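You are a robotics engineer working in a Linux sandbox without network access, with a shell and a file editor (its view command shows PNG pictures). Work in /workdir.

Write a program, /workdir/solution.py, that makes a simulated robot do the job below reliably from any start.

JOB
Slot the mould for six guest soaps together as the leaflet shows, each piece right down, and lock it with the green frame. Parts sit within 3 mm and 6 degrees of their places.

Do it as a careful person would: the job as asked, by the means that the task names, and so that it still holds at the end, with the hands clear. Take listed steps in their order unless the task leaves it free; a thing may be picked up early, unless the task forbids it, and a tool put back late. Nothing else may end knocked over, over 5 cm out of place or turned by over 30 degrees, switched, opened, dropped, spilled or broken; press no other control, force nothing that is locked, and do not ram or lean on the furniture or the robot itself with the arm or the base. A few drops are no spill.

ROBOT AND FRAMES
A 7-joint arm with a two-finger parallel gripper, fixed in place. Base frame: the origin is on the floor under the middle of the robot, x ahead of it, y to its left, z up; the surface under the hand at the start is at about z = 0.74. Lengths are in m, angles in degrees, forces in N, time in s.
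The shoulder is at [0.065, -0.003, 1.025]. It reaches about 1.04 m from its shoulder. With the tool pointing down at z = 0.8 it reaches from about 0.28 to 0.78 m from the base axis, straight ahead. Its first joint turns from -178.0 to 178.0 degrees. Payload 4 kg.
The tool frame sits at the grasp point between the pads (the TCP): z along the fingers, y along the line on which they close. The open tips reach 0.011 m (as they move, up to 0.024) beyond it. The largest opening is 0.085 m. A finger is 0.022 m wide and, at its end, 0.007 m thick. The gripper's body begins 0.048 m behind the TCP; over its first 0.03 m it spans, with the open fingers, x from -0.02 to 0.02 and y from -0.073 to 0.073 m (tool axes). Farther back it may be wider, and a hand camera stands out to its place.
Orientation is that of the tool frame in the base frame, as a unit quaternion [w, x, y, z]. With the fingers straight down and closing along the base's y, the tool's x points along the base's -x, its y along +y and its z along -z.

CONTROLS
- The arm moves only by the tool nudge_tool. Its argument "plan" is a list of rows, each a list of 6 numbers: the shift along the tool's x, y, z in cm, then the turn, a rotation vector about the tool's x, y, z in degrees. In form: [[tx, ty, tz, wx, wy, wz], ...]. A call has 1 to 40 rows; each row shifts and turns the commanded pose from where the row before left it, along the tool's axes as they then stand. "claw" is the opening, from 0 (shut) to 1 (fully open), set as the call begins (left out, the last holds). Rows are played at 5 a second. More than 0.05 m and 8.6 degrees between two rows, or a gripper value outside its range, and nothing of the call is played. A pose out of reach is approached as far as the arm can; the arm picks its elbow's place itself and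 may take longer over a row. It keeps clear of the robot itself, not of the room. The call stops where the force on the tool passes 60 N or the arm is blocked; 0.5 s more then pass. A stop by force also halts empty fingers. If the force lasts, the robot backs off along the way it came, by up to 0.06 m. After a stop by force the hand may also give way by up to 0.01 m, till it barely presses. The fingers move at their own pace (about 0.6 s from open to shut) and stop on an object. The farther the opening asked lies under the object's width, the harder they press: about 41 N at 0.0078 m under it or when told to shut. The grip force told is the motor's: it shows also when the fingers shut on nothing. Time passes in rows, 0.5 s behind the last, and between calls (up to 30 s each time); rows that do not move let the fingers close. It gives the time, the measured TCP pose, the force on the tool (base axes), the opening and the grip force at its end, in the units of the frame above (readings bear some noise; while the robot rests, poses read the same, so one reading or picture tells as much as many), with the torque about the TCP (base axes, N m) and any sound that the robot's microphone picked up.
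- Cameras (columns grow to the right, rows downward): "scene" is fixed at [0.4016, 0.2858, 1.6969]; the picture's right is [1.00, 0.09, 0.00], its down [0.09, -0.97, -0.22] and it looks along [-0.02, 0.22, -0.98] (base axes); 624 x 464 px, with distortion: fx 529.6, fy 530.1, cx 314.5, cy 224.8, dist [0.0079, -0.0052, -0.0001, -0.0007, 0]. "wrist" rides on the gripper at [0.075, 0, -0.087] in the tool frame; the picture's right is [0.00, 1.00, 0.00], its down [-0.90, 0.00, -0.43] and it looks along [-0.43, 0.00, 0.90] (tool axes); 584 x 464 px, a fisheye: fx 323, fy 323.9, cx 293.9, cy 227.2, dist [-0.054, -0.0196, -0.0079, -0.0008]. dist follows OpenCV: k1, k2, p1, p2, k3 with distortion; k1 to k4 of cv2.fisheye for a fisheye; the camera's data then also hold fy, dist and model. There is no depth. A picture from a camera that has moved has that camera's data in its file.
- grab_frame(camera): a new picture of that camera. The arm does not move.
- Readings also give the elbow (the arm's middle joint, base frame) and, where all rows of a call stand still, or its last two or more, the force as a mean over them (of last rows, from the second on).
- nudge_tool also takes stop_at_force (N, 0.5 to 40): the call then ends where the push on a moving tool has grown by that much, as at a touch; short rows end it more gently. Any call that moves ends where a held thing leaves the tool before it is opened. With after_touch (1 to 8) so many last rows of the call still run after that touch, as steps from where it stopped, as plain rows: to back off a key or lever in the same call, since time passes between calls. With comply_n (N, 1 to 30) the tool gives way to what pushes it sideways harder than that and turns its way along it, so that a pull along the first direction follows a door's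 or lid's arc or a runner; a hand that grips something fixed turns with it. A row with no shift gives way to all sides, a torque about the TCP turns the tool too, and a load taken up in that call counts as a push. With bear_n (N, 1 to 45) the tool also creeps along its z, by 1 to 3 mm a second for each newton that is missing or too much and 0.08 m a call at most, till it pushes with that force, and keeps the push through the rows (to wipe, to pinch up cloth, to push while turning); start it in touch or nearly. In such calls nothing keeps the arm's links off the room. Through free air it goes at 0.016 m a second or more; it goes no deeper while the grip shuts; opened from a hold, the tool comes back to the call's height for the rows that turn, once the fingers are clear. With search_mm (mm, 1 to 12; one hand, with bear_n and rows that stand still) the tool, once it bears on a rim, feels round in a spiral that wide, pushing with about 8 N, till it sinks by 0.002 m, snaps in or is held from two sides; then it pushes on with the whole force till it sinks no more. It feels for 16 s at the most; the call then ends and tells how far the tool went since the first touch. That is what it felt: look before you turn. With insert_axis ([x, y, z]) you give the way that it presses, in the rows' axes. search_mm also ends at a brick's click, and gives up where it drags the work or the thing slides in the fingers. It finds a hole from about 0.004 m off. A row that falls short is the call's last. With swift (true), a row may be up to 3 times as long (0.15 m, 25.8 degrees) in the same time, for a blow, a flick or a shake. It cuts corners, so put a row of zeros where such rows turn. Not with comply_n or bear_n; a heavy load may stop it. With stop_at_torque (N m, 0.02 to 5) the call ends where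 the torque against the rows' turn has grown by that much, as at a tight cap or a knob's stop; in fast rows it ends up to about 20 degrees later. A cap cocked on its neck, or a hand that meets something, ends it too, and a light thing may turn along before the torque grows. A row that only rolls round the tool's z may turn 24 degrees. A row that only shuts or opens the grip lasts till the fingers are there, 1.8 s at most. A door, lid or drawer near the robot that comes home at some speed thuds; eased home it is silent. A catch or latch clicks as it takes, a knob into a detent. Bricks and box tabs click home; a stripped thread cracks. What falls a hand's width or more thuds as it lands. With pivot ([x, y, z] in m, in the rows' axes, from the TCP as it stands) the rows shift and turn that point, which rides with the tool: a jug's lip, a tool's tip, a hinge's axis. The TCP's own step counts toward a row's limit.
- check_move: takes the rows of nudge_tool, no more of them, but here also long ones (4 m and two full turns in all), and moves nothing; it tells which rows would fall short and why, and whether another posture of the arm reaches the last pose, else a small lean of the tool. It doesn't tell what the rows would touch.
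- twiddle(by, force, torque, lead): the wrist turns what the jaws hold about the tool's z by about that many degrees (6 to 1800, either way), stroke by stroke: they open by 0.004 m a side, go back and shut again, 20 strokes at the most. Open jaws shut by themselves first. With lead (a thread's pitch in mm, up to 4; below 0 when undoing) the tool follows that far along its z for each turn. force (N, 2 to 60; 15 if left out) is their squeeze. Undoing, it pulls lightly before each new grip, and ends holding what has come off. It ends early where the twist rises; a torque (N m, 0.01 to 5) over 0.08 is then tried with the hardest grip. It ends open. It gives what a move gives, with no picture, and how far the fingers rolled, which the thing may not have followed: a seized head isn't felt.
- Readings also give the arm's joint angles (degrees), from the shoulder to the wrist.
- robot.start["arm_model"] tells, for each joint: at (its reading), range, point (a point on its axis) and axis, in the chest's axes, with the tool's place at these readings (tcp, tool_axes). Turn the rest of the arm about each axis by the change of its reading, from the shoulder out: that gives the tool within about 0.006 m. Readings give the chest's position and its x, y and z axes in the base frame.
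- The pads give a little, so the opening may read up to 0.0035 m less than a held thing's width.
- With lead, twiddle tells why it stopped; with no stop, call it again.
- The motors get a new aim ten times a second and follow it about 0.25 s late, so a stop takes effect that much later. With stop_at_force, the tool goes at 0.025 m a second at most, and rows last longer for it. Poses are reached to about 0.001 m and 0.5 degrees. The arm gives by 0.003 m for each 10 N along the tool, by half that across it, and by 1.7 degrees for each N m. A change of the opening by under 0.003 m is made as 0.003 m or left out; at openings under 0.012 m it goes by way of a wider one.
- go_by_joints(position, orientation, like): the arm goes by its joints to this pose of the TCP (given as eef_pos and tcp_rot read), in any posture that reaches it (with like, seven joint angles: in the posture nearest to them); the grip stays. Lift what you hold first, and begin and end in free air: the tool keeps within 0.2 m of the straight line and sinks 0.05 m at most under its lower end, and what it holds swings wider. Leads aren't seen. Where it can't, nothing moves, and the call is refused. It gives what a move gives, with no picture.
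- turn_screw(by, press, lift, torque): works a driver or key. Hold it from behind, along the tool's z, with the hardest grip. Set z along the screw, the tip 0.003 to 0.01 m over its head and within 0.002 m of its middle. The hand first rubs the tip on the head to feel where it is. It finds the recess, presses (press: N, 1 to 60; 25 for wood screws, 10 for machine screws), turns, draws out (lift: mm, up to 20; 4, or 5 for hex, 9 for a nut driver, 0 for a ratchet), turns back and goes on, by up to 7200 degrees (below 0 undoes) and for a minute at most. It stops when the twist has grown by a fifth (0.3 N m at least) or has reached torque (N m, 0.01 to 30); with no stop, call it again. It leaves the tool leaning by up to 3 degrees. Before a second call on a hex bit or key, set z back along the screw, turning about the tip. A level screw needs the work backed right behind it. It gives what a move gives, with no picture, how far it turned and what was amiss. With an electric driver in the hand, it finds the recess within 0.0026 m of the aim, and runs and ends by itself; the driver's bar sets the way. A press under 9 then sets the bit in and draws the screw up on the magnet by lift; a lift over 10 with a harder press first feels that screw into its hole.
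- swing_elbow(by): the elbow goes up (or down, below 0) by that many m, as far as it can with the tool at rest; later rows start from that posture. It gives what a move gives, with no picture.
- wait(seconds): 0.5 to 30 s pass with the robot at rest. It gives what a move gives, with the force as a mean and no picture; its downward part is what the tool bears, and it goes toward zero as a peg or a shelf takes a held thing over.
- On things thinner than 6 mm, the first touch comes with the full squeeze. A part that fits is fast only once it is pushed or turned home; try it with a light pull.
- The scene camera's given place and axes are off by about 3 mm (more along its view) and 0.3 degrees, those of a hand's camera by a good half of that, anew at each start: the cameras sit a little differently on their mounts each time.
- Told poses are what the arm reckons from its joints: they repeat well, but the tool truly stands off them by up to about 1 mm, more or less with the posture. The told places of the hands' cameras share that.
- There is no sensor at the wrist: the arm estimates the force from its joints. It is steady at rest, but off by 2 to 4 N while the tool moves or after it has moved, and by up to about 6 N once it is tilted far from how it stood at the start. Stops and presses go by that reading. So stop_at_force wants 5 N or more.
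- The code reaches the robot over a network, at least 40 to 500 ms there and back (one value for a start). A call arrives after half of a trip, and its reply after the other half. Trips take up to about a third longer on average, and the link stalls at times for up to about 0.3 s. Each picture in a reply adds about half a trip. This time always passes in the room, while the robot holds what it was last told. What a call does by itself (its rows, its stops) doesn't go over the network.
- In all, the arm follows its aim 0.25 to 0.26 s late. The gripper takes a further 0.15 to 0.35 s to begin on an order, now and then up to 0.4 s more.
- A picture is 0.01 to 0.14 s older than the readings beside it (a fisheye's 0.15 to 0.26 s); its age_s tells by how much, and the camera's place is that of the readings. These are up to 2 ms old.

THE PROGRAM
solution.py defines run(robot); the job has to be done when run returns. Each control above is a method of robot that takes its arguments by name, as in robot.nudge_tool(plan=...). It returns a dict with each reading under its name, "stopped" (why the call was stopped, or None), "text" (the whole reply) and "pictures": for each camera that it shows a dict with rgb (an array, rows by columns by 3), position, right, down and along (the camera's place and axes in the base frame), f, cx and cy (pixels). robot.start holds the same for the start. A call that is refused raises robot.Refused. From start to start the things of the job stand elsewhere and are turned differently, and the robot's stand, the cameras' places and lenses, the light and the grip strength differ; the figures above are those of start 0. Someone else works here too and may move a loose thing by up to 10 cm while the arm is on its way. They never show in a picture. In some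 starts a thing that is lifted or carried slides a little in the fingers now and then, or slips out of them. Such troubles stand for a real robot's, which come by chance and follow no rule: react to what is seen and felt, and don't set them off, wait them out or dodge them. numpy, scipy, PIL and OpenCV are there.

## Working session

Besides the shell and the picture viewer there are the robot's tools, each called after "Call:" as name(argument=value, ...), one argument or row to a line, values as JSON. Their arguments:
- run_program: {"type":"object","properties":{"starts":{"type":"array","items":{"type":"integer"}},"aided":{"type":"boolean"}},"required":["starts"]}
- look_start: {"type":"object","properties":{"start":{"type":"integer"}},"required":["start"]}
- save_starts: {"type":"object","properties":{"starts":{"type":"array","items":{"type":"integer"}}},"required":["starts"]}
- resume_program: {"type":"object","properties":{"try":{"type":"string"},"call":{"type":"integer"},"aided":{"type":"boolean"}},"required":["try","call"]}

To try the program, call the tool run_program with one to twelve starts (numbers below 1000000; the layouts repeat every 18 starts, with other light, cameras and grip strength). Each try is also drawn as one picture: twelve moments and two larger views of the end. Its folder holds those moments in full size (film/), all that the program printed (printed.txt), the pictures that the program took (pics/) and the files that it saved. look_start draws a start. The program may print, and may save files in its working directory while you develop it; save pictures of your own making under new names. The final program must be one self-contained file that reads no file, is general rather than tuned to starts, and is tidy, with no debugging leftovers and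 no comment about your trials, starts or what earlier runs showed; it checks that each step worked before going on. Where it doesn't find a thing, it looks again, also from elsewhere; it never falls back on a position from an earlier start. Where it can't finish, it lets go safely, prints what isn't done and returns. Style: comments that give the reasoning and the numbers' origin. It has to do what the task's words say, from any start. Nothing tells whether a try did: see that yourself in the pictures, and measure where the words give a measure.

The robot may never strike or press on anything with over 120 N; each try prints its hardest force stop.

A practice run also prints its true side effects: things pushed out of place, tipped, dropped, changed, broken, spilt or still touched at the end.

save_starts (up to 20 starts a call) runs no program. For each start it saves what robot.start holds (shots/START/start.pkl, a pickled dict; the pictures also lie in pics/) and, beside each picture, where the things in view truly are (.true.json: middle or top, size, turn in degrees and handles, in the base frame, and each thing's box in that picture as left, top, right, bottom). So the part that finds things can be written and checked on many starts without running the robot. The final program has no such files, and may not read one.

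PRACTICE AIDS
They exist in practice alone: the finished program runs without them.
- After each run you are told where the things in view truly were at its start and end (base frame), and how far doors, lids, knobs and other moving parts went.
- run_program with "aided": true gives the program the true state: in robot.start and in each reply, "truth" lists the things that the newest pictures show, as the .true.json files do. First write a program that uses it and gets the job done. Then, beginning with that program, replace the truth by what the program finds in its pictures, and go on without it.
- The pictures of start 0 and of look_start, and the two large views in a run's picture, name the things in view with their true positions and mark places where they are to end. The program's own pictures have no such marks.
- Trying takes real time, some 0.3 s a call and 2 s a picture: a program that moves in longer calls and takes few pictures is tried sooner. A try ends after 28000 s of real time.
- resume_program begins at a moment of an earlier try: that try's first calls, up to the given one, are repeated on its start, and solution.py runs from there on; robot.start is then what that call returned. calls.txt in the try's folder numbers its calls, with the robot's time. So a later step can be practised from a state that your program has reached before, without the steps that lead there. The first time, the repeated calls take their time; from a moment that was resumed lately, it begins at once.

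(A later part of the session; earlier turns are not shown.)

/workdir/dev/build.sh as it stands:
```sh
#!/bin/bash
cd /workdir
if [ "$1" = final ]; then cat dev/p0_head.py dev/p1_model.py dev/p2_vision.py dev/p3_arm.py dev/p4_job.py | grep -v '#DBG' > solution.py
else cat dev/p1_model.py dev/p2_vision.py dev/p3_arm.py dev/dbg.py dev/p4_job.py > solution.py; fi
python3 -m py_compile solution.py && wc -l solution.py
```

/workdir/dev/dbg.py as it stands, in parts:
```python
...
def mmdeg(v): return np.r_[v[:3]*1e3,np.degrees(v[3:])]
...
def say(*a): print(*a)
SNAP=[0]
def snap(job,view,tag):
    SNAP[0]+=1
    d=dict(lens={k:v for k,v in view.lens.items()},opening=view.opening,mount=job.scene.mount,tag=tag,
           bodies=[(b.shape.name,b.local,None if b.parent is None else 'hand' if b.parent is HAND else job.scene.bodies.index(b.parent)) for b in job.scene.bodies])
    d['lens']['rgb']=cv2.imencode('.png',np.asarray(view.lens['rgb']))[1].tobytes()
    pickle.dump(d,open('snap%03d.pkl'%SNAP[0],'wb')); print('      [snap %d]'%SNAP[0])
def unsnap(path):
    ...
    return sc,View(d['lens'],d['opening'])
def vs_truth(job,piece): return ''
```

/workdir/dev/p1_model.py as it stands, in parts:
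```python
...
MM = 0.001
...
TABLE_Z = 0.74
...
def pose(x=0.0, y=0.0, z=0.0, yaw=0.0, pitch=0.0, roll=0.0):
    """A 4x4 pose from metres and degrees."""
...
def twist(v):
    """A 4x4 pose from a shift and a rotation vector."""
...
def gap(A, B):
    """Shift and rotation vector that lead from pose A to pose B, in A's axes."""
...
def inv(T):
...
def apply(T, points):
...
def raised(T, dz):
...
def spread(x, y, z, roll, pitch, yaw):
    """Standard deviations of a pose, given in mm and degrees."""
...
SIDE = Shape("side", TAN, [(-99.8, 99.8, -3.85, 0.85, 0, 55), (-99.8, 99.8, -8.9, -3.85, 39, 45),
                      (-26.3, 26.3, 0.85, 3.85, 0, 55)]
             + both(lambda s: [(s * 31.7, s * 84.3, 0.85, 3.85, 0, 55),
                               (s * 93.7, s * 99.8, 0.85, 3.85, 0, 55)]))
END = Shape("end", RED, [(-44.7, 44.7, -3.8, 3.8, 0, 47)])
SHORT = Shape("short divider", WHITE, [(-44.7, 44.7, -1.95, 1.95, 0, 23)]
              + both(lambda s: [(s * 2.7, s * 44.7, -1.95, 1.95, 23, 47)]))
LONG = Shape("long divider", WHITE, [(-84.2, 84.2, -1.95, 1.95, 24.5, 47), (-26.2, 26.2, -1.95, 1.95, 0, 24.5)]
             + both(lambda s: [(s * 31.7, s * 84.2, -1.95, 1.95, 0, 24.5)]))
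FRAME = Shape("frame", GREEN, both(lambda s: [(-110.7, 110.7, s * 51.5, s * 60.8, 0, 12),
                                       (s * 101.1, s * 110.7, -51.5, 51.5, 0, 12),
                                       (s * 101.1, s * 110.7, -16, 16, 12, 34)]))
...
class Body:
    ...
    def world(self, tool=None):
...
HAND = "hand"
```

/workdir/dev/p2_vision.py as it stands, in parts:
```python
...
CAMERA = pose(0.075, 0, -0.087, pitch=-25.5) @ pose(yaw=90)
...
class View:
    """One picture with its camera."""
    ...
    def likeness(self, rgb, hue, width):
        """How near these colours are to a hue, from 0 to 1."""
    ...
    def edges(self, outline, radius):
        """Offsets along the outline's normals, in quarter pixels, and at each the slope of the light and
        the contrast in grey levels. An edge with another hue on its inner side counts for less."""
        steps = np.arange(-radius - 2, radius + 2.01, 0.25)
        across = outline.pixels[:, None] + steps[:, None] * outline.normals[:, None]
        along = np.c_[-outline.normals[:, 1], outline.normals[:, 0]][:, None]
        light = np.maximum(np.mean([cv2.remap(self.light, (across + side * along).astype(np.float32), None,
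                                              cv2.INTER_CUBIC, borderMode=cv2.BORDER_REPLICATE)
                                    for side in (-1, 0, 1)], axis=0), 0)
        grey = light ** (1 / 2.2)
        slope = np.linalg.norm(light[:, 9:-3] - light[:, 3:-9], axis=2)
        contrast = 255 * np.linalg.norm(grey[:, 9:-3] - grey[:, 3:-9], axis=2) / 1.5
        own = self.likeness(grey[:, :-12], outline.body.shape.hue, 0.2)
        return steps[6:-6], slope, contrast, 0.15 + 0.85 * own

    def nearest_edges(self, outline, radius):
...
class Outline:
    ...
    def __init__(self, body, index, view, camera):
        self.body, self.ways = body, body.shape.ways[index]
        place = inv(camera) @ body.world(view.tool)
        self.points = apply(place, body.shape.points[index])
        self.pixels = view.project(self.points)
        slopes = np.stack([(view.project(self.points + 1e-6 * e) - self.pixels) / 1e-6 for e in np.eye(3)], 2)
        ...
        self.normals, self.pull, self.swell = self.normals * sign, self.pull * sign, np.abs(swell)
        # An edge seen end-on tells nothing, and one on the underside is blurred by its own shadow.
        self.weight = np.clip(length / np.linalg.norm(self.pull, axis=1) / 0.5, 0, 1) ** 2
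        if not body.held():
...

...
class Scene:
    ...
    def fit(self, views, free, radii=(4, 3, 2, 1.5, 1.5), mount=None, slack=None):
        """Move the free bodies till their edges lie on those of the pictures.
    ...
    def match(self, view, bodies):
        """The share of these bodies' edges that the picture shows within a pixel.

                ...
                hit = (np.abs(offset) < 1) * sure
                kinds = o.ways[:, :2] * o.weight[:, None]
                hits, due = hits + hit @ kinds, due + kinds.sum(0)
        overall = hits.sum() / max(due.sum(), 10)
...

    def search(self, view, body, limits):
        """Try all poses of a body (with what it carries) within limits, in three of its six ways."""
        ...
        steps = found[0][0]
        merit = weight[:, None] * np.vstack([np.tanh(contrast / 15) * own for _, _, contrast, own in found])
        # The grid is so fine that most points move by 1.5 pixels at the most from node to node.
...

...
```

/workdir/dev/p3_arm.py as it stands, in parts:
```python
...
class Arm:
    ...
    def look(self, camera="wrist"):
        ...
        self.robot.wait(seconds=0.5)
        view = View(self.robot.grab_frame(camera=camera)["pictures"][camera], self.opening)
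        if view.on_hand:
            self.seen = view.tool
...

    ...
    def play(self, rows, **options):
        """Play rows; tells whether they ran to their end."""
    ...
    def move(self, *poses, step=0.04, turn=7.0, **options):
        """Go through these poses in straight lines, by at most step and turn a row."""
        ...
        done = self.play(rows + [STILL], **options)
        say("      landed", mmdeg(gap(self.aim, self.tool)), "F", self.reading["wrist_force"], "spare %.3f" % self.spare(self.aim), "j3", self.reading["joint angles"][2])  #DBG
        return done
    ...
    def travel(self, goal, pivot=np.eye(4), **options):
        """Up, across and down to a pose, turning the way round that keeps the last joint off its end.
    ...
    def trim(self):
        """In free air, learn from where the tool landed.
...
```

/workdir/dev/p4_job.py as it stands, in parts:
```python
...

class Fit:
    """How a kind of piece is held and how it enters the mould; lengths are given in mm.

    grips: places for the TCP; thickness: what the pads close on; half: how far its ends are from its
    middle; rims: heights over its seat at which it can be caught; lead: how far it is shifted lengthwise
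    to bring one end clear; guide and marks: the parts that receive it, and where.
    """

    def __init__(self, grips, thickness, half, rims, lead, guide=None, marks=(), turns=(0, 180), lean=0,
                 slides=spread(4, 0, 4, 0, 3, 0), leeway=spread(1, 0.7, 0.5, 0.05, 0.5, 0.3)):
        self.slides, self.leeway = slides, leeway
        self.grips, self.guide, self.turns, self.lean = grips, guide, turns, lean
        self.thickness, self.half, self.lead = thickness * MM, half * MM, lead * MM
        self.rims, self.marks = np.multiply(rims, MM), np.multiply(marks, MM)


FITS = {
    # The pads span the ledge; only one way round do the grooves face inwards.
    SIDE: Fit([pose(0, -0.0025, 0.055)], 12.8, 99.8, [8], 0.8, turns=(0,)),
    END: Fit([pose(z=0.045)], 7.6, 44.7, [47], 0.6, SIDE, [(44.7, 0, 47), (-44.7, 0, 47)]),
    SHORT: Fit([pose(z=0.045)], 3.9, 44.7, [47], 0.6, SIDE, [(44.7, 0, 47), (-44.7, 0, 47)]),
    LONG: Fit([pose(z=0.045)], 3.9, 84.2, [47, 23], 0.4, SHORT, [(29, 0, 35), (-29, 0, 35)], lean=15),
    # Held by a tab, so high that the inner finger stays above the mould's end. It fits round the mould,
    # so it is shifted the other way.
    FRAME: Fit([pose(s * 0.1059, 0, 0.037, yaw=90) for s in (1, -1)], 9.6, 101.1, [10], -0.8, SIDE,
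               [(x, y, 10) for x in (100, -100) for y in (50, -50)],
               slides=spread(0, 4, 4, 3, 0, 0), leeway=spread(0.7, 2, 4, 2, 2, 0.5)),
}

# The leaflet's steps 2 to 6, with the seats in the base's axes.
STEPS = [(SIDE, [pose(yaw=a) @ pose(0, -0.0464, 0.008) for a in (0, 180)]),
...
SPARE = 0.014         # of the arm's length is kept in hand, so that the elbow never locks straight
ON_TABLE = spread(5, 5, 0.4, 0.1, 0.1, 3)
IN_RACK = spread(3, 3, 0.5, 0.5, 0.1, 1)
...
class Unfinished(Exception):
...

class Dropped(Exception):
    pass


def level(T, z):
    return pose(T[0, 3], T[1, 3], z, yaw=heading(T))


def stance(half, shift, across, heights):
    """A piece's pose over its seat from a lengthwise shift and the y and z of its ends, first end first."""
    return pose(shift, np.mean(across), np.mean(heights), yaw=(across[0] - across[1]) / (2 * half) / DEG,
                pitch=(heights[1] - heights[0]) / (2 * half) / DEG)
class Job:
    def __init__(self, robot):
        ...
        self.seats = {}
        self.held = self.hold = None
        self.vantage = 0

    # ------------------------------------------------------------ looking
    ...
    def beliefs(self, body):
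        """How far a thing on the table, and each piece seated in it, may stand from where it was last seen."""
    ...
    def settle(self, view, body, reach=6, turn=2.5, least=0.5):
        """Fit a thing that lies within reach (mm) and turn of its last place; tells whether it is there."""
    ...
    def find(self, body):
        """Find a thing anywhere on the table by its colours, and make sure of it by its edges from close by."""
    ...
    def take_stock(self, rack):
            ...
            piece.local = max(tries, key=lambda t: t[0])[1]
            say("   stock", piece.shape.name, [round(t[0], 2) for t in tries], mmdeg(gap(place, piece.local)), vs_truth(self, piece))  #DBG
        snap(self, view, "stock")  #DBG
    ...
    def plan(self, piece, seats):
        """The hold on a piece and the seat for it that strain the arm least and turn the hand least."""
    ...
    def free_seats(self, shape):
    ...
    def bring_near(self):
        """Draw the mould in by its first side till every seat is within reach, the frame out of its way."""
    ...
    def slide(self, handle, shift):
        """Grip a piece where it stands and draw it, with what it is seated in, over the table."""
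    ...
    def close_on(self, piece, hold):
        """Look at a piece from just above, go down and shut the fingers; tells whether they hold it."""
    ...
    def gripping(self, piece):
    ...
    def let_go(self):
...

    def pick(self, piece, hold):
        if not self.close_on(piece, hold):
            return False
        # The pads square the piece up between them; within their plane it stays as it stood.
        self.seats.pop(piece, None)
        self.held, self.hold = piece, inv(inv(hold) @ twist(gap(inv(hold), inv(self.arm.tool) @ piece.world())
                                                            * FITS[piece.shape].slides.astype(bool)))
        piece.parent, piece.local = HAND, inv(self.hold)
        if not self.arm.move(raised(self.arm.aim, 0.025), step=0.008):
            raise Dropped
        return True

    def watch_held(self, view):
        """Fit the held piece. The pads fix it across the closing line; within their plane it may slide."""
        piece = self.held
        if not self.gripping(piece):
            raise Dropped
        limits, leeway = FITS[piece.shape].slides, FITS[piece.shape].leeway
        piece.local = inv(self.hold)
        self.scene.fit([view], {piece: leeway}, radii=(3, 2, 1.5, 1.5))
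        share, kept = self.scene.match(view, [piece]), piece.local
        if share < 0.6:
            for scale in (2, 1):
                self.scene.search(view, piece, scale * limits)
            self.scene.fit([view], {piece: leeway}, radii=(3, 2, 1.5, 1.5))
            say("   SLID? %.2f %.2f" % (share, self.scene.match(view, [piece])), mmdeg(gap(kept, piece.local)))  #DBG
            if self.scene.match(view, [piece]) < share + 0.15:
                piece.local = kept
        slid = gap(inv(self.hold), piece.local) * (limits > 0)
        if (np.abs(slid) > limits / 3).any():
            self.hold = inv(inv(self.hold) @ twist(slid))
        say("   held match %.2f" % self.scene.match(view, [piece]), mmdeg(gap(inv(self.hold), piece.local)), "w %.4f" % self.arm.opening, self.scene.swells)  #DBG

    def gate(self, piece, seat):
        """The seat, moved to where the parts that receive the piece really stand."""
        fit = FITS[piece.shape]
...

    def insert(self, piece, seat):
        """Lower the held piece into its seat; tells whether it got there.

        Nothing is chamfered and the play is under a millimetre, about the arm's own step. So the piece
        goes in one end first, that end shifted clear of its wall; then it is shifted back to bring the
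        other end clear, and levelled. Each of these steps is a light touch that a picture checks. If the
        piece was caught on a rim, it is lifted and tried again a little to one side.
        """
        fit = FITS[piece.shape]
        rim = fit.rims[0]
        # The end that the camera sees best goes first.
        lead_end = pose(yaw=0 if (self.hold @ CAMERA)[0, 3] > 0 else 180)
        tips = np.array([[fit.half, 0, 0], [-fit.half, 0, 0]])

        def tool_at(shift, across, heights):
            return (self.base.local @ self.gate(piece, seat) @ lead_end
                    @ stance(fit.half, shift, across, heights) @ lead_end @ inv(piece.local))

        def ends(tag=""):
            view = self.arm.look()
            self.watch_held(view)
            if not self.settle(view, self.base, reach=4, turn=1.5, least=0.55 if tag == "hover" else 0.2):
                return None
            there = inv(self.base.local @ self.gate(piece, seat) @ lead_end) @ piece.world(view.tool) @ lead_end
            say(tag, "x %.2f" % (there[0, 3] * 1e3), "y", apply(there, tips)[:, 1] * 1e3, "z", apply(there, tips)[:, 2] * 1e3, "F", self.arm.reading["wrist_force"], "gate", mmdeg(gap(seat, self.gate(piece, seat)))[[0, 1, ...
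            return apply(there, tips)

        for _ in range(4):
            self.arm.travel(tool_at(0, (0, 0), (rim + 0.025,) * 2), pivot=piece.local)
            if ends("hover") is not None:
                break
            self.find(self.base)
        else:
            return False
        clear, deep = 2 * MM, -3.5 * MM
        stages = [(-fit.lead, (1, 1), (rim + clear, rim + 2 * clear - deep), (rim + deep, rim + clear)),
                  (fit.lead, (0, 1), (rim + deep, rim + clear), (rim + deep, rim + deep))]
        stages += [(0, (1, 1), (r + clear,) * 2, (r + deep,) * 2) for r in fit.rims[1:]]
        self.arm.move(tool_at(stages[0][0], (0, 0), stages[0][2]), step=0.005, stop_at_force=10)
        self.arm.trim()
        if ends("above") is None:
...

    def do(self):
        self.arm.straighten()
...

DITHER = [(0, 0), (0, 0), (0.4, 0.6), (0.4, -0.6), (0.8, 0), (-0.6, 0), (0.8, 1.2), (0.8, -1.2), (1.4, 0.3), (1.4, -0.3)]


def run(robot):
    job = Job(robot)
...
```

View /workdir/pics/a.png

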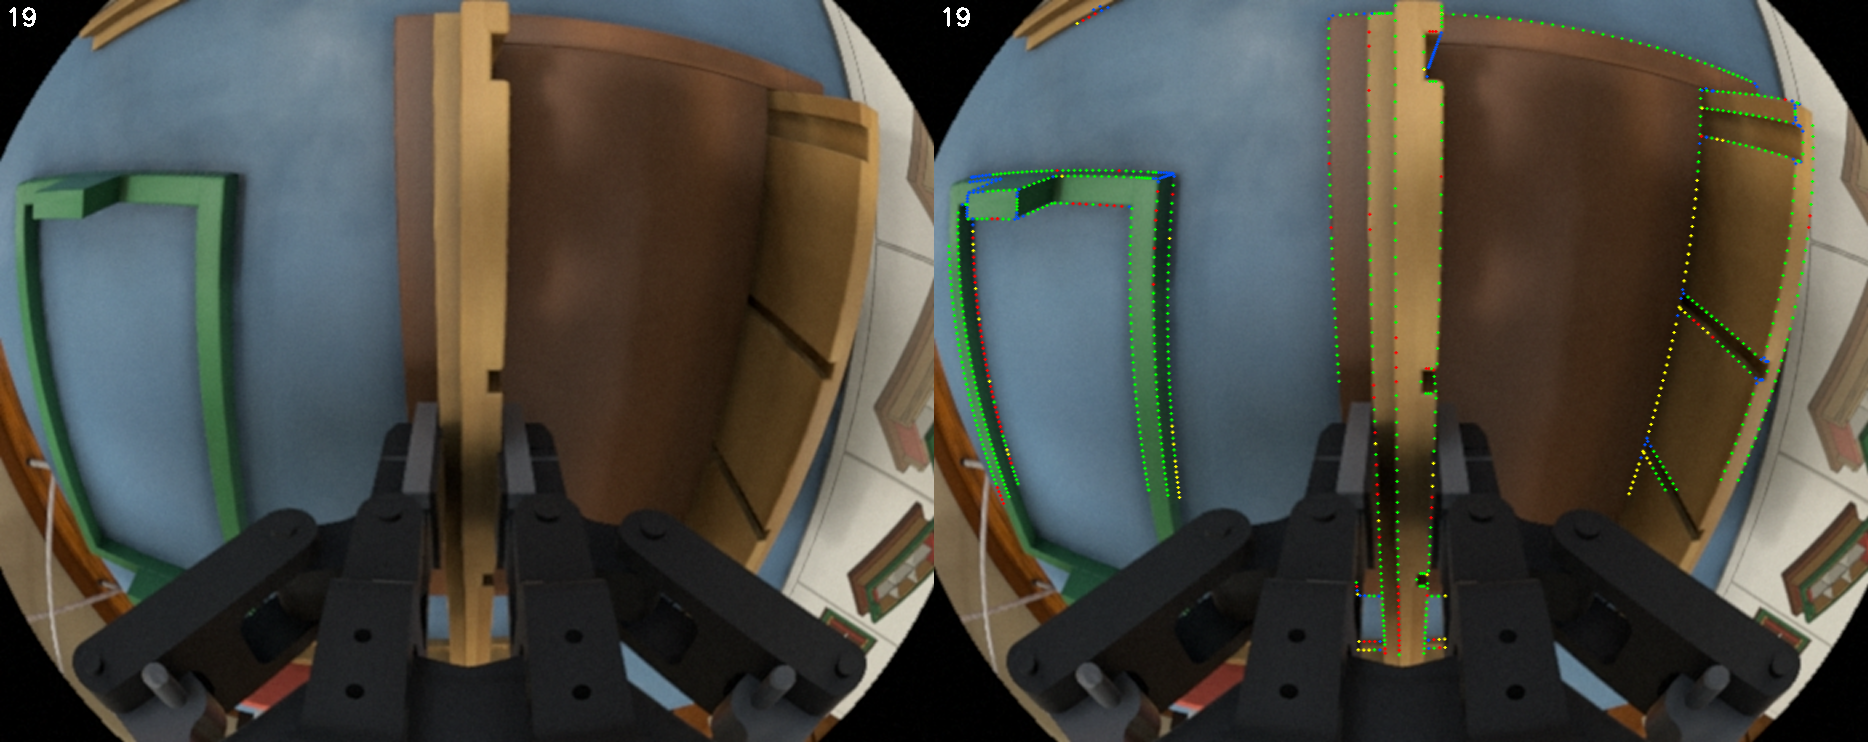

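```bash
cd /workdir; cp -r dev dev_old14; python3 - <<'EOF'
import re
p='dev/p2_vision.py'; s=open(p).read()
s=s.replace('''        own = self.likeness(grey[:, :-12], outline.body.shape.hue, 0.2)
        return steps[6:-6], slope, contrast, 0.15 + 0.85 * own
''','''        like = self.likeness(grey, outline.body.shape.hue, 0.2)
        own = np.where(outline.inner[:, None], np.minimum(like[:, :-12], like[:, 12:]), like[:, :-12])
        return steps[6:-6], slope, contrast, 0.15 + 0.85 * own
''')
s=s.replace('''        # An edge seen end-on tells nothing''','''        # An inner edge has a face of the body in view on either side, and often hardly any contrast.
        sight = (inv(place)[:3, 3] - body.shape.points[index]) * body.shape.outs[index]
        self.inner = (sight > 0.1 * np.linalg.norm(sight, axis=1)[:, None]).sum(1) == 2
        # An edge seen end-on tells nothing''')
s=s.replace('''                kinds = o.ways[:, :2] * o.weight[:, None]
''','''                kinds = o.ways[:, :2] * (o.weight * np.where(o.inner, 0.25 + 0.75 * sure, 1))[:, None]
''')
s=s.replace('''np.vstack([np.tanh(contrast / 15) * own for _, _, contrast, own in found])''','''np.vstack([(0.3 + np.tanh(contrast / 15)) * own for _, _, contrast, own in found])''')
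open(p,'w').write(s)
EOF
cat > dev/t5.py <<'EOF'
import sys
for f in ('p1_model','p2_vision','dbg'): exec(open(f'/workdir/dev/{f}.py').read())
run=sys.argv[1]
ref=None
for n in map(int,sys.argv[3:]):
    sc,v=unsnap(f'/workdir/runs/{run}/snap{n:03d}.pkl')
    p=[b for b in sc.bodies if b.parent is HAND][0]
    if ref is None: ref=unsnap(f'/workdir/runs/{run}/snap{int(sys.argv[2]):03d}.pkl')[0]; ref=[b for b in ref.bodies if b.parent is HAND][0].local
    out=[]
    for dz in (0,4,8,14):
        p.local=ref@pose(z=dz*MM)
        m0=sc.match(v,[p])
        for lim in (spread(1,0,12,0,1,0),spread(1,0,4,0,1,0)): sc.search(v,p,lim)
        sc.fit([v],{p:spread(1,0.7,1,0.05,0.5,0.3)},radii=(3,2,1.5,1.5))
        out.append('%.2f>%.2f %s'%(m0,sc.match(v,[p]),mmdeg(gap(ref,p.local))[[0,2,4]]))
    print(n,p.shape.name,' | '.join(out))
EOF
python3 dev/t5.py 014_start4 25 25 26 27 28 30 33 36;  python3 dev/t5.py 014_start4 18 17 18 19 20 21
```

```text
25 end 0.69>0.68 [ 0.25 -0.42 -0.57] | 0.10>0.70 [ 0.11 -0.19  0.01] | 0.16>0.66 [-0.16  0.16  0.89] | 0.02>0.66 [-0.22  0.26  0.95]
26 end 0.65>0.66 [ 0.4  -0.5  -0.23] | 0.12>0.67 [ 0.35 -0.4  -0.14] | 0.15>0.67 [ 0.38 -0.45 -0.19] | 0.03>0.64 [ 0.2  -0.13  0.5 ]
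27 end 0.52>0.52 [ 0.24 -0.34 -0.1 ] | 0.18>0.67 [ 0.25 -0.23  0.4 ] | 0.17>0.66 [ 0.24 -0.19  0.43] | 0.11>0.65 [ 0.24 -0.22  0.4 ]
28 end 0.46>0.65 [0.31 0.81 0.01] | 0.08>0.68 [0.14 1.04 0.39] | 0.08>0.66 [0.2  0.97 0.34] | 0.09>0.67 [0.15 1.02 0.42]
30 end 0.08>0.63 [ 0.62  1.39 -0.04] | 0.45>0.63 [ 0.75  1.19 -0.58] | 0.05>0.63 [0.44 1.61 0.45] | 0.07>0.44 [-0.65  6.5  -0.51]
33 end 0.09>0.65 [ 0.49  1.66 -0.04] | 0.45>0.65 [ 0.59  1.48 -0.07] | 0.05>0.63 [0.37 1.83 0.35] | 0.09>0.63 [0.3  1.96 0.43]
36 end 0.09>0.64 [ 0.7   1.64 -0.06] | 0.46>0.64 [ 0.89  1.36 -0.62] | 0.05>0.63 [ 0.97  1.19 -0.65] | 0.10>0.66 [ 0.79  1.53 -0.51]
17 side 0.91>0.92 [-0.05 -0.05  0.06] | 0.18>0.92 [-0.05 -0.05  0.07] | 0.12>0.91 [ 0.07 -0.08 -0.06] | 0.16>0.92 [-0.05 -0.05  0.06]
18 side 0.93>0.93 [-0.01 -0.    0.  ] | 0.19>0.92 [-0.01  0.    0.02] | 0.12>0.93 [-0.02 -0.    0.02] | 0.09>0.93 [-0.01 -0.    0.  ]
19 side 0.93>0.93 [-0.06 -0.04  0.07] | 0.24>0.92 [-0.05 -0.03  0.07] | 0.13>0.92 [-0.07 -0.04  0.09] | 0.06>0.93 [-0.06 -0.04  0.07]
20 side 0.90>0.92 [-0.01  0.    0.02] | 0.22>0.92 [-0.01  0.01  0.02] | 0.16>0.92 [-0.02 -0.01  0.03] | 0.04>0.92 [-0.01  0.    0.02]
21 side 0.91>0.90 [-0.06 -0.07  0.12] | 0.20>0.90 [-0.06 -0.06  0.12] | 0.12>0.90 [-0.06 -0.06  0.12] | 0.18>0.90 [-0.06 -0.07  0.12]
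```

```bash
cd /workdir; CROP=230,360,130,420 COLS=4 python3 dev/v.py 014_start4 3.5 25r 25 26r 26
```

```text
(no output)
```

View /workdir/pics/a.png

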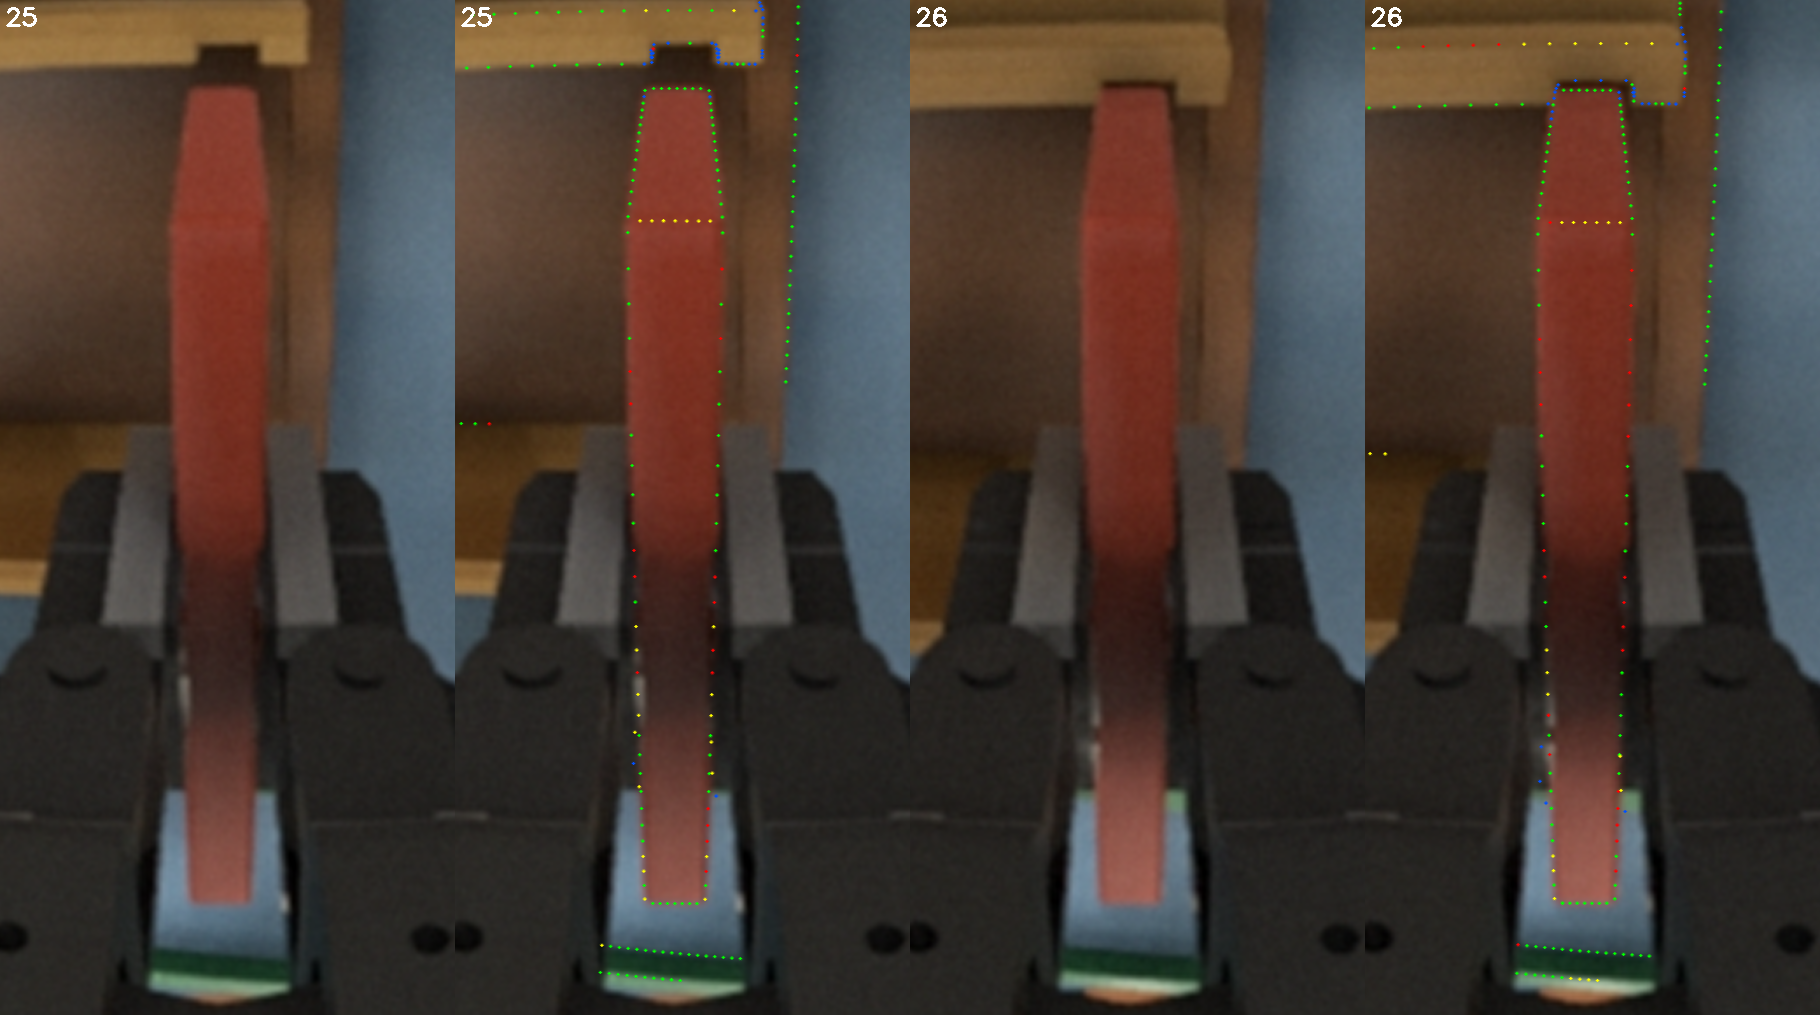

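```bash
cd /workdir; python3 - <<'EOF'
p='dev/p4_job.py'; s=open(p).read()
a=s.index('class Fit:'); b=s.index('# The leaflet\'s steps')
s=s[:a]+'''class Fit:
    """How a kind of piece is held and how it enters the mould; lengths are given in mm.

    grips: places for the TCP; thickness: what the pads close on; half: how far its ends are from its
    middle; rims: heights over its seat at which it can be caught; lead: how far it is shifted lengthwise
    to bring one end clear; guide and marks: the parts that receive it, and where.
    """

    def __init__(self, grips, thickness, half, rims, lead, guide=None, marks=(), turns=(0, 180), lean=0,
                 slides=spread(1.5, 0, 12, 0, 1.5, 0), leeway=spread(1, 0.7, 1.2, 0.05, 0.5, 0.3)):
        self.slides, self.leeway = slides, leeway
        self.grips, self.guide, self.turns, self.lean = grips, guide, turns, lean
        self.thickness, self.half, self.lead = thickness * MM, half * MM, lead * MM
        self.rims, self.marks = np.multiply(rims, MM), np.multiply(marks, MM)


FITS = {
    # The pads span the ledge; only one way round do the grooves face inwards.
    SIDE: Fit([pose(0, -0.0025, 0.053)], 12.8, 99.8, [8], 1.6, turns=(0,)),
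    END: Fit([pose(z=0.045)], 7.6, 44.7, [47], 1.0, SIDE, [(44.7, 0, 47), (-44.7, 0, 47)]),
    SHORT: Fit([pose(z=0.045)], 3.9, 44.7, [47], 1.0, SIDE, [(44.7, 0, 47), (-44.7, 0, 47)]),
    LONG: Fit([pose(z=0.045)], 3.9, 84.2, [47, 23], 0.8, SHORT, [(29, 0, 35), (-29, 0, 35)], lean=15),
    # Held by a tab, so high that the inner finger stays above the mould's end. It fits round the mould,
    # so it is shifted the other way.
    FRAME: Fit([pose(s * 0.1059, 0, 0.037, yaw=90) for s in (1, -1)], 9.6, 101.1, [10], -1.2, SIDE,
               [(x, y, 10) for x in (100, -100) for y in (50, -50)],
               slides=spread(0, 3, 12, 3, 0, 0), leeway=spread(0.7, 2, 4, 2, 2, 0.5)),
}

'''+s[b:]

a=s.index('    def pick(self'); b=s.index('    def gate(self')
s=s[:a]+'''    def pick(self, piece, hold):
        if not self.close_on(piece, hold):
            return False
        # The pads square the piece up between them; within their plane it stays as it stood.
        self.seats.pop(piece, None)
        self.held, self.origin = piece, (piece.parent, piece.local)
        squared = gap(inv(hold), inv(self.arm.tool) @ piece.world()) * (FITS[piece.shape].slides > 0)
        self.anchor = inv(hold) @ twist(squared)
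        piece.parent, piece.local = HAND, self.anchor
        self.arm.move(raised(self.arm.aim, 0.025), step=0.008)
        return True

    def watch_held(self, view):
        """Fit the held piece. The pads fix it across the closing line; within their plane it may slide."""
        piece = self.held
        if not self.gripping(piece):
            raise Dropped
        limits, leeway = FITS[piece.shape].slides, FITS[piece.shape].leeway
        tries = []
        for sunk in (None, 0, 0.014):
            piece.local = self.anchor @ pose(z=-(sunk or 0))
            for scale in () if sunk is None else (1, 0.4):
                self.scene.search(view, piece, scale * limits)
            self.scene.fit([view], {piece: leeway}, radii=(3, 2, 1.5, 1.5))
            # It takes clear evidence to believe in a slide.
            tries.append((self.scene.match(view, [piece]) + 0.12 * (sunk is None), piece.local))
            if tries[0][0] > 0.7:
                break
        piece.local = max(tries, key=lambda t: t[0])[1]
        slid = gap(self.anchor, piece.local) * (limits > 0)
        say("   held", ["%.2f" % t[0] for t in tries], mmdeg(gap(self.anchor, piece.local)), "w %.4f" % self.arm.opening, vs_truth(self, piece, view), "SLID" * int(np.linalg.norm(slid[:3]) > 2.5 * MM))  #DBG
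        if (np.abs(slid) > spread(1.5, 1.5, 1.5, 1, 1, 1)).any():
            self.anchor = self.anchor @ twist(slid)

'''+s[b:]

a=s.index('    def insert(self'); b=s.index('    def do(self')
s=s[:a]+'''    def insert(self, piece, seat):
        """Lower the held piece into its seat; tells whether it got there.

        Nothing is chamfered and the play is under a millimetre, about the arm's own step. So the piece
        goes in one end first, that end shifted clear of its wall; then it is shifted back to bring the
        other end clear, and levelled. Each of these steps is a light touch that a picture checks. If the
        piece was caught on a rim, it is lifted and tried again a little to one side.
        """
        fit = FITS[piece.shape]
        rim = fit.rims[0]
        # The end that the camera sees best goes first.
        lead_end = pose(yaw=0 if (inv(self.anchor) @ CAMERA)[0, 3] > 0 else 180)
        tips = np.array([[fit.half, 0, 0], [-fit.half, 0, 0]])

        def target():
            return self.base.local @ self.gate(piece, seat) @ lead_end

        def tool_at(offset, heights):
            return target() @ stance(fit.half, offset, heights) @ lead_end @ inv(piece.local)

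        def heights_seen(least=0.2):
            view = self.arm.look()
            self.watch_held(view)
            if not self.settle(view, self.base, reach=4, turn=1.5, least=least):
                raise Moved
            ends = apply(inv(target()) @ piece.world(view.tool) @ lead_end, tips)
            say("      seen x %.2f" % (ends[:, 0].mean() * 1e3), "y", ends[:, 1] * 1e3, "z", ends[:, 2] * 1e3, "F", self.arm.reading["wrist_force"], "gate", mmdeg(gap(seat, self.gate(piece, seat)))[[0, 1, 5]])  #DBG
            return ends[:, 2]

        self.arm.travel(tool_at((0, 0, 0), (rim + 0.025,) * 2), pivot=piece.local)
        heights_seen(least=0.5)
        low, high = rim - DIP, rim + CLEAR
        # Each stage: the lengthwise shift, the ends that come down on a rim, their heights before and after.
        stages = [(-fit.lead, (1, 1), (high, high + DIP + CLEAR), (low, high)),
                  (fit.lead, (0, 1), (low, high), (low, low))]
        stages += [(0, (1, 1), (r + CLEAR,) * 2, (r - DIP,) * 2) for r in fit.rims[1:]]
        self.arm.move(tool_at((-fit.lead, 0, 0), stages[0][2]), step=0.005, stop_at_force=10)
        self.arm.trim()
        heights_seen()
        aside = np.zeros(2)
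        for shift, ends, before, after in stages:
            for along, across in DITHER:
                offset = np.r_[shift + along * MM * (np.sign(shift) or 1), aside + np.multiply(ends, across * MM)]
                self.arm.move(tool_at(offset, before), step=0.004, stop_at_force=12)
                self.arm.move(tool_at(offset, after), step=0.002, stop_at_force=7)
                say("PECK", piece.shape.name, np.array(after) * 1e3, (along, across))  #DBG
                if (heights_seen() < np.add(after, 0.45 * DIP)).all():
                    aside = offset[1:]
                    break
                self.arm.move(raised(self.arm.aim, 0.004), step=0.004)
                self.arm.trim()
            else:
                return False
        offset = np.r_[0, aside / 2]
        self.arm.move(tool_at(offset, after), tool_at(offset, (min(after[0], 4 * MM),) * 2), step=0.004, stop_at_force=12)
        self.arm.move(tool_at(offset, (-1.5 * MM,) * 2), step=0.002, stop_at_force=12)
        say("HOME", piece.shape.name)  #DBG
        return (heights_seen() < 2.5 * MM).all()

    def is_home(self, piece):
        """Look at a piece from above and from aside, and tell whether it stands right down in its seat."""
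        views = [self.arm.look()]
        here = self.arm.aim
        inward = np.sign((inv(here) @ self.base.local)[1, 3] or 1)
        self.arm.travel(raised(here, TABLE_Z + 0.15 - here[2, 3]) @ pose(y=0.06 * inward))
        views.append(self.arm.look())
        if not self.settle(views[1], self.base, least=0.4):
            self.find(self.base)
            return False
        free = self.beliefs(self.base)
        free[piece] = (spread(2, 2, 3, 2, 2, 1), self.seats[piece])
        self.scene.fit(views, free, radii=(6, 4, 3, 2, 1.5, 1.5), slack=spread(*[0.15] * 3, *[0.02] * 3))
        off = apply(inv(self.seats[piece]) @ piece.local, piece.shape.points) - piece.shape.points
        say("CHECK", piece.shape.name, "match", ["%.2f" % self.scene.match(v, [piece]) for v in views], mmdeg(gap(self.seats[piece], piece.local)), "rise %.1f" % (off[:, 2].max() * 1e3), vs_truth(self, piece, views[1]))  #DBG
        snap(self, views[0], "check")  #DBG
        snap(self, views[1], "check")  #DBG
        return True

    def put_back(self):
        """Set the held piece down where it was taken from."""
        piece, (parent, local) = self.held, self.origin
        place = (local if parent is None else parent.world() @ local) @ inv(piece.local)
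        self.arm.travel(raised(place, 0.03), pivot=piece.local)
        self.arm.move(raised(place, -MM), step=0.003, stop_at_force=8)
        piece.parent, piece.local, self.held = None, piece.world(self.arm.tool), None
        self.let_go()

    def fit_next(self, shape):
        loose = [p for p in self.pieces if p.shape is shape and p not in self.seats]
        for _ in range(5):
            if self.seats:
                self.bring_near()
            (cost, hold, seat), piece = min(((self.plan(p, self.free_seats(shape)), p) for p in loose),
                                            key=lambda o: o[0][0])
            say("==", shape.name, "cost %.1f" % cost, "clock", self.arm.reading["clock"])  #DBG
            if not self.pick(piece, hold):
                continue
            for _ in range(3):
                try:
                    if self.insert(piece, seat):
                        break
                except Moved:
                    say("MOVED")  #DBG
                    self.find(self.base)
            else:
                raise Unfinished(f"a {shape.name} did not go in")
            piece.local, piece.parent = inv(self.base.local) @ piece.world(self.arm.tool), self.base
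            self.seats[piece], self.held = seat, None
            self.let_go()
            if self.is_home(piece):
                return
        raise Unfinished(f"a {shape.name} could not be gripped")

'''+s[b:]
s=s.replace('''def stance(half, shift, across, heights):
    """A piece's pose over its seat from a lengthwise shift and the y and z of its ends, first end first."""
''','''def stance(half, offset, heights):
    """A piece's pose over its seat from its lengthwise shift, its ends' shifts across and their heights."""
    shift, *across = offset
''')
s=s.replace('''class Dropped(Exception):
    pass
''','''class Dropped(Exception):
    pass


class Moved(Exception):
    pass
''')
s=s.replace("self.held = self.hold = None\n        self.vantage = 0\n","self.held = self.anchor = self.origin = None\n")
a=s.index('DITHER = [(0, 0)'); b=s.index('def run(robot)')
s=s[:a]+s[b:]
s=s.replace('''ON_TABLE = ''','''CLEAR = 3.5 * MM      # over a rim: more than the error in a held piece's height
DIP = 6 * MM          # under a rim: enough to tell a caught end from a free one although arm and pads give
# Shifts along and across (mm) at which a caught piece is tried again; the steps are smaller than the play.
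DITHER = [(0, 0), (0.4, 0), (0.4, 0.8), (0.4, -0.8), (1.2, 0), (-0.8, 0), (1.0, 1.5), (1.0, -1.5)]
ON_TABLE = ''',1)
s=s.replace("vs_truth(self, piece))","vs_truth(self, piece, view))")
open(p,'w').write(s)

p='dev/p3_arm.py'; s=open(p).read()
s=s.replace('''        view = View(self.robot.grab_frame(camera=camera)["pictures"][camera], self.opening)
''','''        reply = self.robot.grab_frame(camera=camera)
        view = View(reply["pictures"][camera], self.opening)
        view.truth = reply.get("truth")  #DBG
''')
s=s.replace('''        say("      landed"''','''        if LANDED: say("      landed"''')
open(p,'w').write(s)

p='dev/dbg.py'; s=open(p).read()
s=s.replace("def vs_truth(job,piece): return ''",'''LANDED=False
NAMES={'base':'mould base','side':'mould side','end':'mould end','frame':'clamping frame'}
def vs_truth(job,piece,view):
    t=getattr(view,'truth',None)
    if not t: return ''
    W=piece.world(view.tool); c=apply(W,(piece.shape.low+piece.shape.high)/2)
    ts=[x for x in t if x['name']==NAMES.get(piece.shape.name,piece.shape.name)]
    if not ts: return 'T:none'
    x=min(ts,key=lambda x:np.linalg.norm(np.array(x['centre'])-c))
    return 'T:%s tilt %s'%(np.round(W[:3,:3].T@(np.array(x['centre'])-c)*1e3,1),x.get('tilt'))''')
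s=s.replace("mount=job.scene.mount,tag=tag,","mount=job.scene.mount,tag=tag,truth=getattr(view,'truth',None),")
s=s.replace("; print('      [snap %d]'%SNAP[0])","; print('      [snap %d]'%SNAP[0],end=' ')")
open(p,'w').write(s)
EOF
grep -n "self.hold" dev/p4_job.py; dev/build.sh
```

```text
195:        for hold, lean in self.holds(piece.shape):
214:                              for hold, lean in self.holds(shape) if lean == 0)
254:        hold = min(self.holds(handle.shape), key=lambda h: abs(h[1]) + 0.01 * abs(self.arm.swivel(handle.world() @ h[0]))
1153 solution.py
```

Call:
run_program(
  starts=[4,13],
  aided=true,
)

```text
start 4: the program ran to its end; ended at 578 s after 388 calls; force stops 0; side effects: soap cross0 is still touched; picture: runs/015_start4/film.png
truly, at the start (base frame, m): mould base middle [0.467, 0.366, 0.748], turned -49.0 degrees; mould side middle [0.218, 0.475, 0.773], turned -135.0 degrees; mould side middle [0.249, 0.444, 0.773], turned -135.0 degrees; mould end middle [0.485, 0.122, 0.769], turned -45.0 degrees; mould end middle [0.571, 0.208, 0.769], turned -45.0 degrees; short divider middle [0.518, 0.089, 0.769], turned -45.0 degrees; short divider middle [0.604, 0.176, 0.769], turned -45.0 degrees; long divider middle [0.282, 0.411, 0.77], turned 45.0 degrees; clamping frame middle [0.337, 0.212, 0.757], turned 120.0 degrees; scrap tray middle [0.162, 0.629, 0.751], turned -45.0 degrees; new wick middle [0.014, 0.566, 0.756], turned -45.0 degrees
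truly, at the end (base frame, m): mould base middle [0.473, 0.374, 0.748], turned -52.0 degrees; mould side middle [0.432, 0.341, 0.775], turned -52.0 degrees; mould side middle [0.515, 0.407, 0.775], turned 128.0 degrees; mould end middle [0.419, 0.445, 0.779], turned -52.0 degrees; mould end middle [0.528, 0.304, 0.779], turned -52.0 degrees; short divider middle [0.456, 0.398, 0.782], turned -52.0 degrees; short divider middle [0.492, 0.351, 0.779], turned -52.0 degrees; long divider middle [0.282, 0.411, 0.77], turned 45.0 degrees; clamping frame middle [0.337, 0.212, 0.757], turned 120.0 degrees; leaflet middle [0.649, 0.493, 0.873], turned -38.0 degrees; scrap tray middle [0.162, 0.629, 0.751], turned -45.0 degrees
 -0.03]
      [snap 92]       seen x 1.14 y [0.05 0.23] z [50.86 60.04] F [0.4, -0.7, 1.5] gate [0.45 0.17 0.43]
PECK short divider [41.  50.5] (0, 0)
   held ['0.81'] [ 0.85  0.06 -0.06 -0.01 -0.31 -0.21] w 0.0040 T:[ 1.3 -0.  -0.3] tilt 6 
   settle base match 0.86 moved [-0.06  0.39  0.07  0.01 -0.02  0.01]
      [snap 93]       seen x -0.17 y [-0.09  0.16] z [41.07 50.3 ] F [-0.3, -1.2, 1.3] gate [-0.23  0.02  0.39]
PECK short divider [41. 41.] (0, 0)
   held ['0.79'] [ 0.8   0.08  0.07 -0.01 -0.21 -0.17] w 0.0040 T:[ 2.2 -0.3 -0.7] tilt 0 
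   settle base match 0.86 moved [ 0.11 -0.69 -0.02 -0.07 -0.01  0.1 ]
      [snap 94]       seen x 0.93 y [-0.04 -0.61] z [41.25 41.05] F [-1.0, -0.4, 1.0] gate [-0.51  0.06  0.25]
HOME short divider
   held ['0.79'] [ 0.44  0.09  0.33 -0.    0.04 -0.23] w 0.0040 T:[ 2.1 -0.3  0. ] tilt 0 
   settle base match 0.68 moved [ 0.1  -3.05  0.22  0.27 -0.02 -0.74]
      [snap 95]       seen x -4.27 y [ 0.7  -0.61] z [2.52 1.86] F [-4.0, -3.3, 9.4] gate [-1.23 -0.13  0.46]
   held ['0.86'] [ 0.82  0.06  0.06 -0.01  0.03 -0.17] w 0.0040 T:[ 1.5 -0.8  0.4] tilt 0 
   settle base match 0.95 moved [-0.09  1.9  -0.13 -0.11  0.01  0.2 ]
      [snap 96]       seen x 4.20 y [0.6  0.06] z [71.7  72.13] F [-0.3, -1.2, 1.3] gate [ 0.45 -0.03  0.33]
   held ['0.72'] [ 0.83  0.07 -0.08 -0.01 -0.24 -0.17] w 0.0040 T:[1.9 0.1 0.4] tilt 6 
   settle base match 0.84 moved [-0.27 -0.73  0.12 -0.05  0.03 -0.04]
      [snap 97]       seen x -0.55 y [0.42 0.53] z [49.73 59.75] F [0.7, 0.4, 2.6] gate [ 0.56 -0.    0.33]
PECK short divider [41.  50.5] (0, 0)
   held ['0.82'] [ 0.79  0.04  0.05 -0.01 -0.32 -0.23] w 0.0040 T:[ 2.4 -0.3 -0.1] tilt 6 
   settle base match 0.87 moved [ 0.13  0.34 -0.06 -0.05  0.   -0.08]
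      [snap 98]       seen x 0.60 y [0.63 0.74] z [41.51 50.96] F [1.5, 0.4, 2.7] gate [ 0.05 -0.01  0.32]
PECK short divider [41. 41.] (0, 0)
   held ['0.92'] [ 0.74  0.07  0.14 -0.   -0.23 -0.19] w 0.0040 T:[ 1.5 -0.1 -0.9] tilt 0 
   settle base match 0.84 moved [ 0.02  0.32  0.07  0.03  0.   -0.03]
      [snap 99]       seen x 1.41 y [-0.18  0.11] z [41.1  41.16] F [0.3, -1.0, 2.0] gate [-0.39 -0.06  0.54]
HOME short divider
   held ['0.77'] [ 0.42  0.09  0.36 -0.    0.06 -0.2 ] w 0.0040 T:[ 2.4 -0.4 -0.6] tilt 0 
   settle base match 0.83 moved [ 0.22 -0.67  0.11  0.16 -0.05 -0.23]
      [snap 100]       seen x -0.08 y [0.07 0.44] z [3.03 2.38] F [-1.0, -1.9, 8.2] gate [-1.2  -0.01  0.75]
Not done: a short divider did not go in

start 13: the program ran to its end; ended at 455 s after 296 calls; force stops 0; side effects: none; picture: runs/015_start13/film.png
truly, at the start (base frame, m): mould base middle [0.441, 0.47, 0.748], turned -41.0 degrees; mould side middle [0.183, 0.581, 0.773], turned -135.0 degrees; mould side middle [0.214, 0.55, 0.773], turned -135.0 degrees; mould end middle [0.45, 0.228, 0.769], turned -45.0 degrees; mould end middle [0.536, 0.314, 0.769], turned -45.0 degrees; short divider middle [0.482, 0.195, 0.769], turned -45.0 degrees; short divider middle [0.568, 0.282, 0.769], turned -45.0 degrees; long divider middle [0.247, 0.517, 0.77], turned 45.0 degrees; clamping frame middle [0.311, 0.332, 0.757], turned 154.0 degrees
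truly, at the end (base frame, m): mould base middle [0.44, 0.47, 0.748], turned -42.0 degrees; mould side middle [0.407, 0.434, 0.775], turned -42.0 degrees; mould side middle [0.472, 0.507, 0.775], turned 138.0 degrees; mould end middle [0.373, 0.53, 0.779], turned -42.0 degrees; mould end middle [0.507, 0.412, 0.779], turned -42.0 degrees; short divider middle [0.418, 0.49, 0.779], turned -41.0 degrees; short divider middle [0.461, 0.452, 0.779], turned -42.0 degrees; long divider middle [0.44, 0.471, 0.779], turned -41.0 degrees; clamping frame middle [0.439, 0.472, 0.81], turned 138.0 degrees; leaflet middle [0.588, 0.673, 0.873], turned -40.0 degrees; scrap tray middle [0.127, 0.735, 0.751], turned -45.0 degrees
 tilt 0 
   settle base match 0.91 moved [-0.04  0.09  0.01  0.01 -0.    0.08]
      [snap 67]       seen x 0.56 y [-0.04  0.11] z [17.59 16.5 ] F [0.2, 0.5, -0.9] gate [ 0.63 -0.04  1.28]
HOME long divider
   held ['1.04'] [-0.15  0.04 -1.18 -0.    0.28  0.07] w 0.0040 T:[-1.3 -0.3 -0.9] tilt 0 
   settle base match 0.89 moved [-0.07  0.09  0.11 -0.04  0.01  0.04]
      [snap 68]       seen x 0.23 y [0.06 0.36] z [0.15 0.18] F [1.7, 1.8, 4.0] gate [0.76 0.16 1.31]
   settle base match 0.82 moved [ 0.26  0.03 -0.05  0.03  0.04  0.01]
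      [snap 69] CHECK long divider match ['1.00', '0.99'] [ 0.35 -0.48  0.27 -0.27 -0.1   1.17] rise 0.4 T:[-1.6 -1.2 -0.7] tilt 0
      [snap 70]       [snap 71] == frame cost 0.1 clock 403.2
   settle frame match 0.94 moved [-0.21 -0.39  0.04  0.05  0.1   0.03]
      [snap 72]    width 0.0099 39.1 [0.4, 0.4, 2.0]
   held ['0.90'] [ 0.09  0.39 -2.25 -0.27 -0.06  0.08] w 0.0096 T:[-1.1 -0.8 -0.4] tilt 0 
   settle base match 0.78 moved [-0.64 -0.08  0.   -0.02 -0.    0.08]
      [snap 73]       seen x 0.72 y [ 0.14 -0.27] z [32.94 32.01] F [0.7, 2.1, -0.2] gate [ 0.53 -0.13 -0.11]
   held ['0.92'] [-0.02 -0.08 -0.1  -0.19  0.03  0.17] w 0.0096 T:[-1.4 -0.9  0.1] tilt 3 
   settle base match 0.74 moved [ 0.38 -0.14  0.2  -0.01  0.02  0.07]
      [snap 74]       seen x 1.13 y [0.36 0.02] z [12.98 22.43] F [1.7, -1.0, 0.4] gate [ 0.56 -0.21 -0.18]
PECK frame [ 4.  13.5] (0, 0)
   held ['0.85'] [ 0.09  0.03 -0.33  0.03 -0.17  0.1 ] w 0.0096 T:[-1.2 -0.4 -0.3] tilt 3 
   settle base match 0.72 moved [ 0.4  -0.26  0.01 -0.02 -0.05 -0.04]
      [snap 75]       seen x 2.19 y [0.08 0.01] z [ 3.75 12.45] F [0.6, 0.3, 0.1] gate [ 0.5  -0.2  -0.11]
PECK frame [4. 4.] (0, 0)
   held ['0.76'] [ 0.13 -0.01 -0.51  0.11 -0.25  0.12] w 0.0096 T:[-1.  -0.4  0.2] tilt 0 
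   settle base match 0.73 moved [-0.55  0.05  0.03  0.05  0.01 -0.07]
      [snap 76]       seen x -0.24 y [-0.21 -0.48] z [4.59 4.56] F [-0.3, 1.0, -0.9] gate [ 0.44 -0.37 -0.1 ]
HOME frame
   held ['0.86'] [ 0.1   0.03 -0.42  0.04 -0.19  0.1 ] w 0.0096 T:[-1.8 -0.9 -0. ] tilt 0 
   settle base match 0.78 moved [ 0.46  0.19  0.06  0.    0.03 -0.05]
      [snap 77]       seen x 0.71 y [-0.56 -0.68] z [-0.31 -0.13] F [0.3, 0.8, 0.9] gate [ 0.43 -0.62 -0.07]
   settle base match 0.93 moved [ 0.07  0.35 -0.24 -0.03 -0.    0.17]
      [snap 78] CHECK frame match ['0.87', '0.92'] [ 1.31 -0.93 -0.33 -0.15  0.09 -0.11] rise -0.0 T:[-1.3 -0.8  0.1] tilt 0
      [snap 79]       [snap 80]
```

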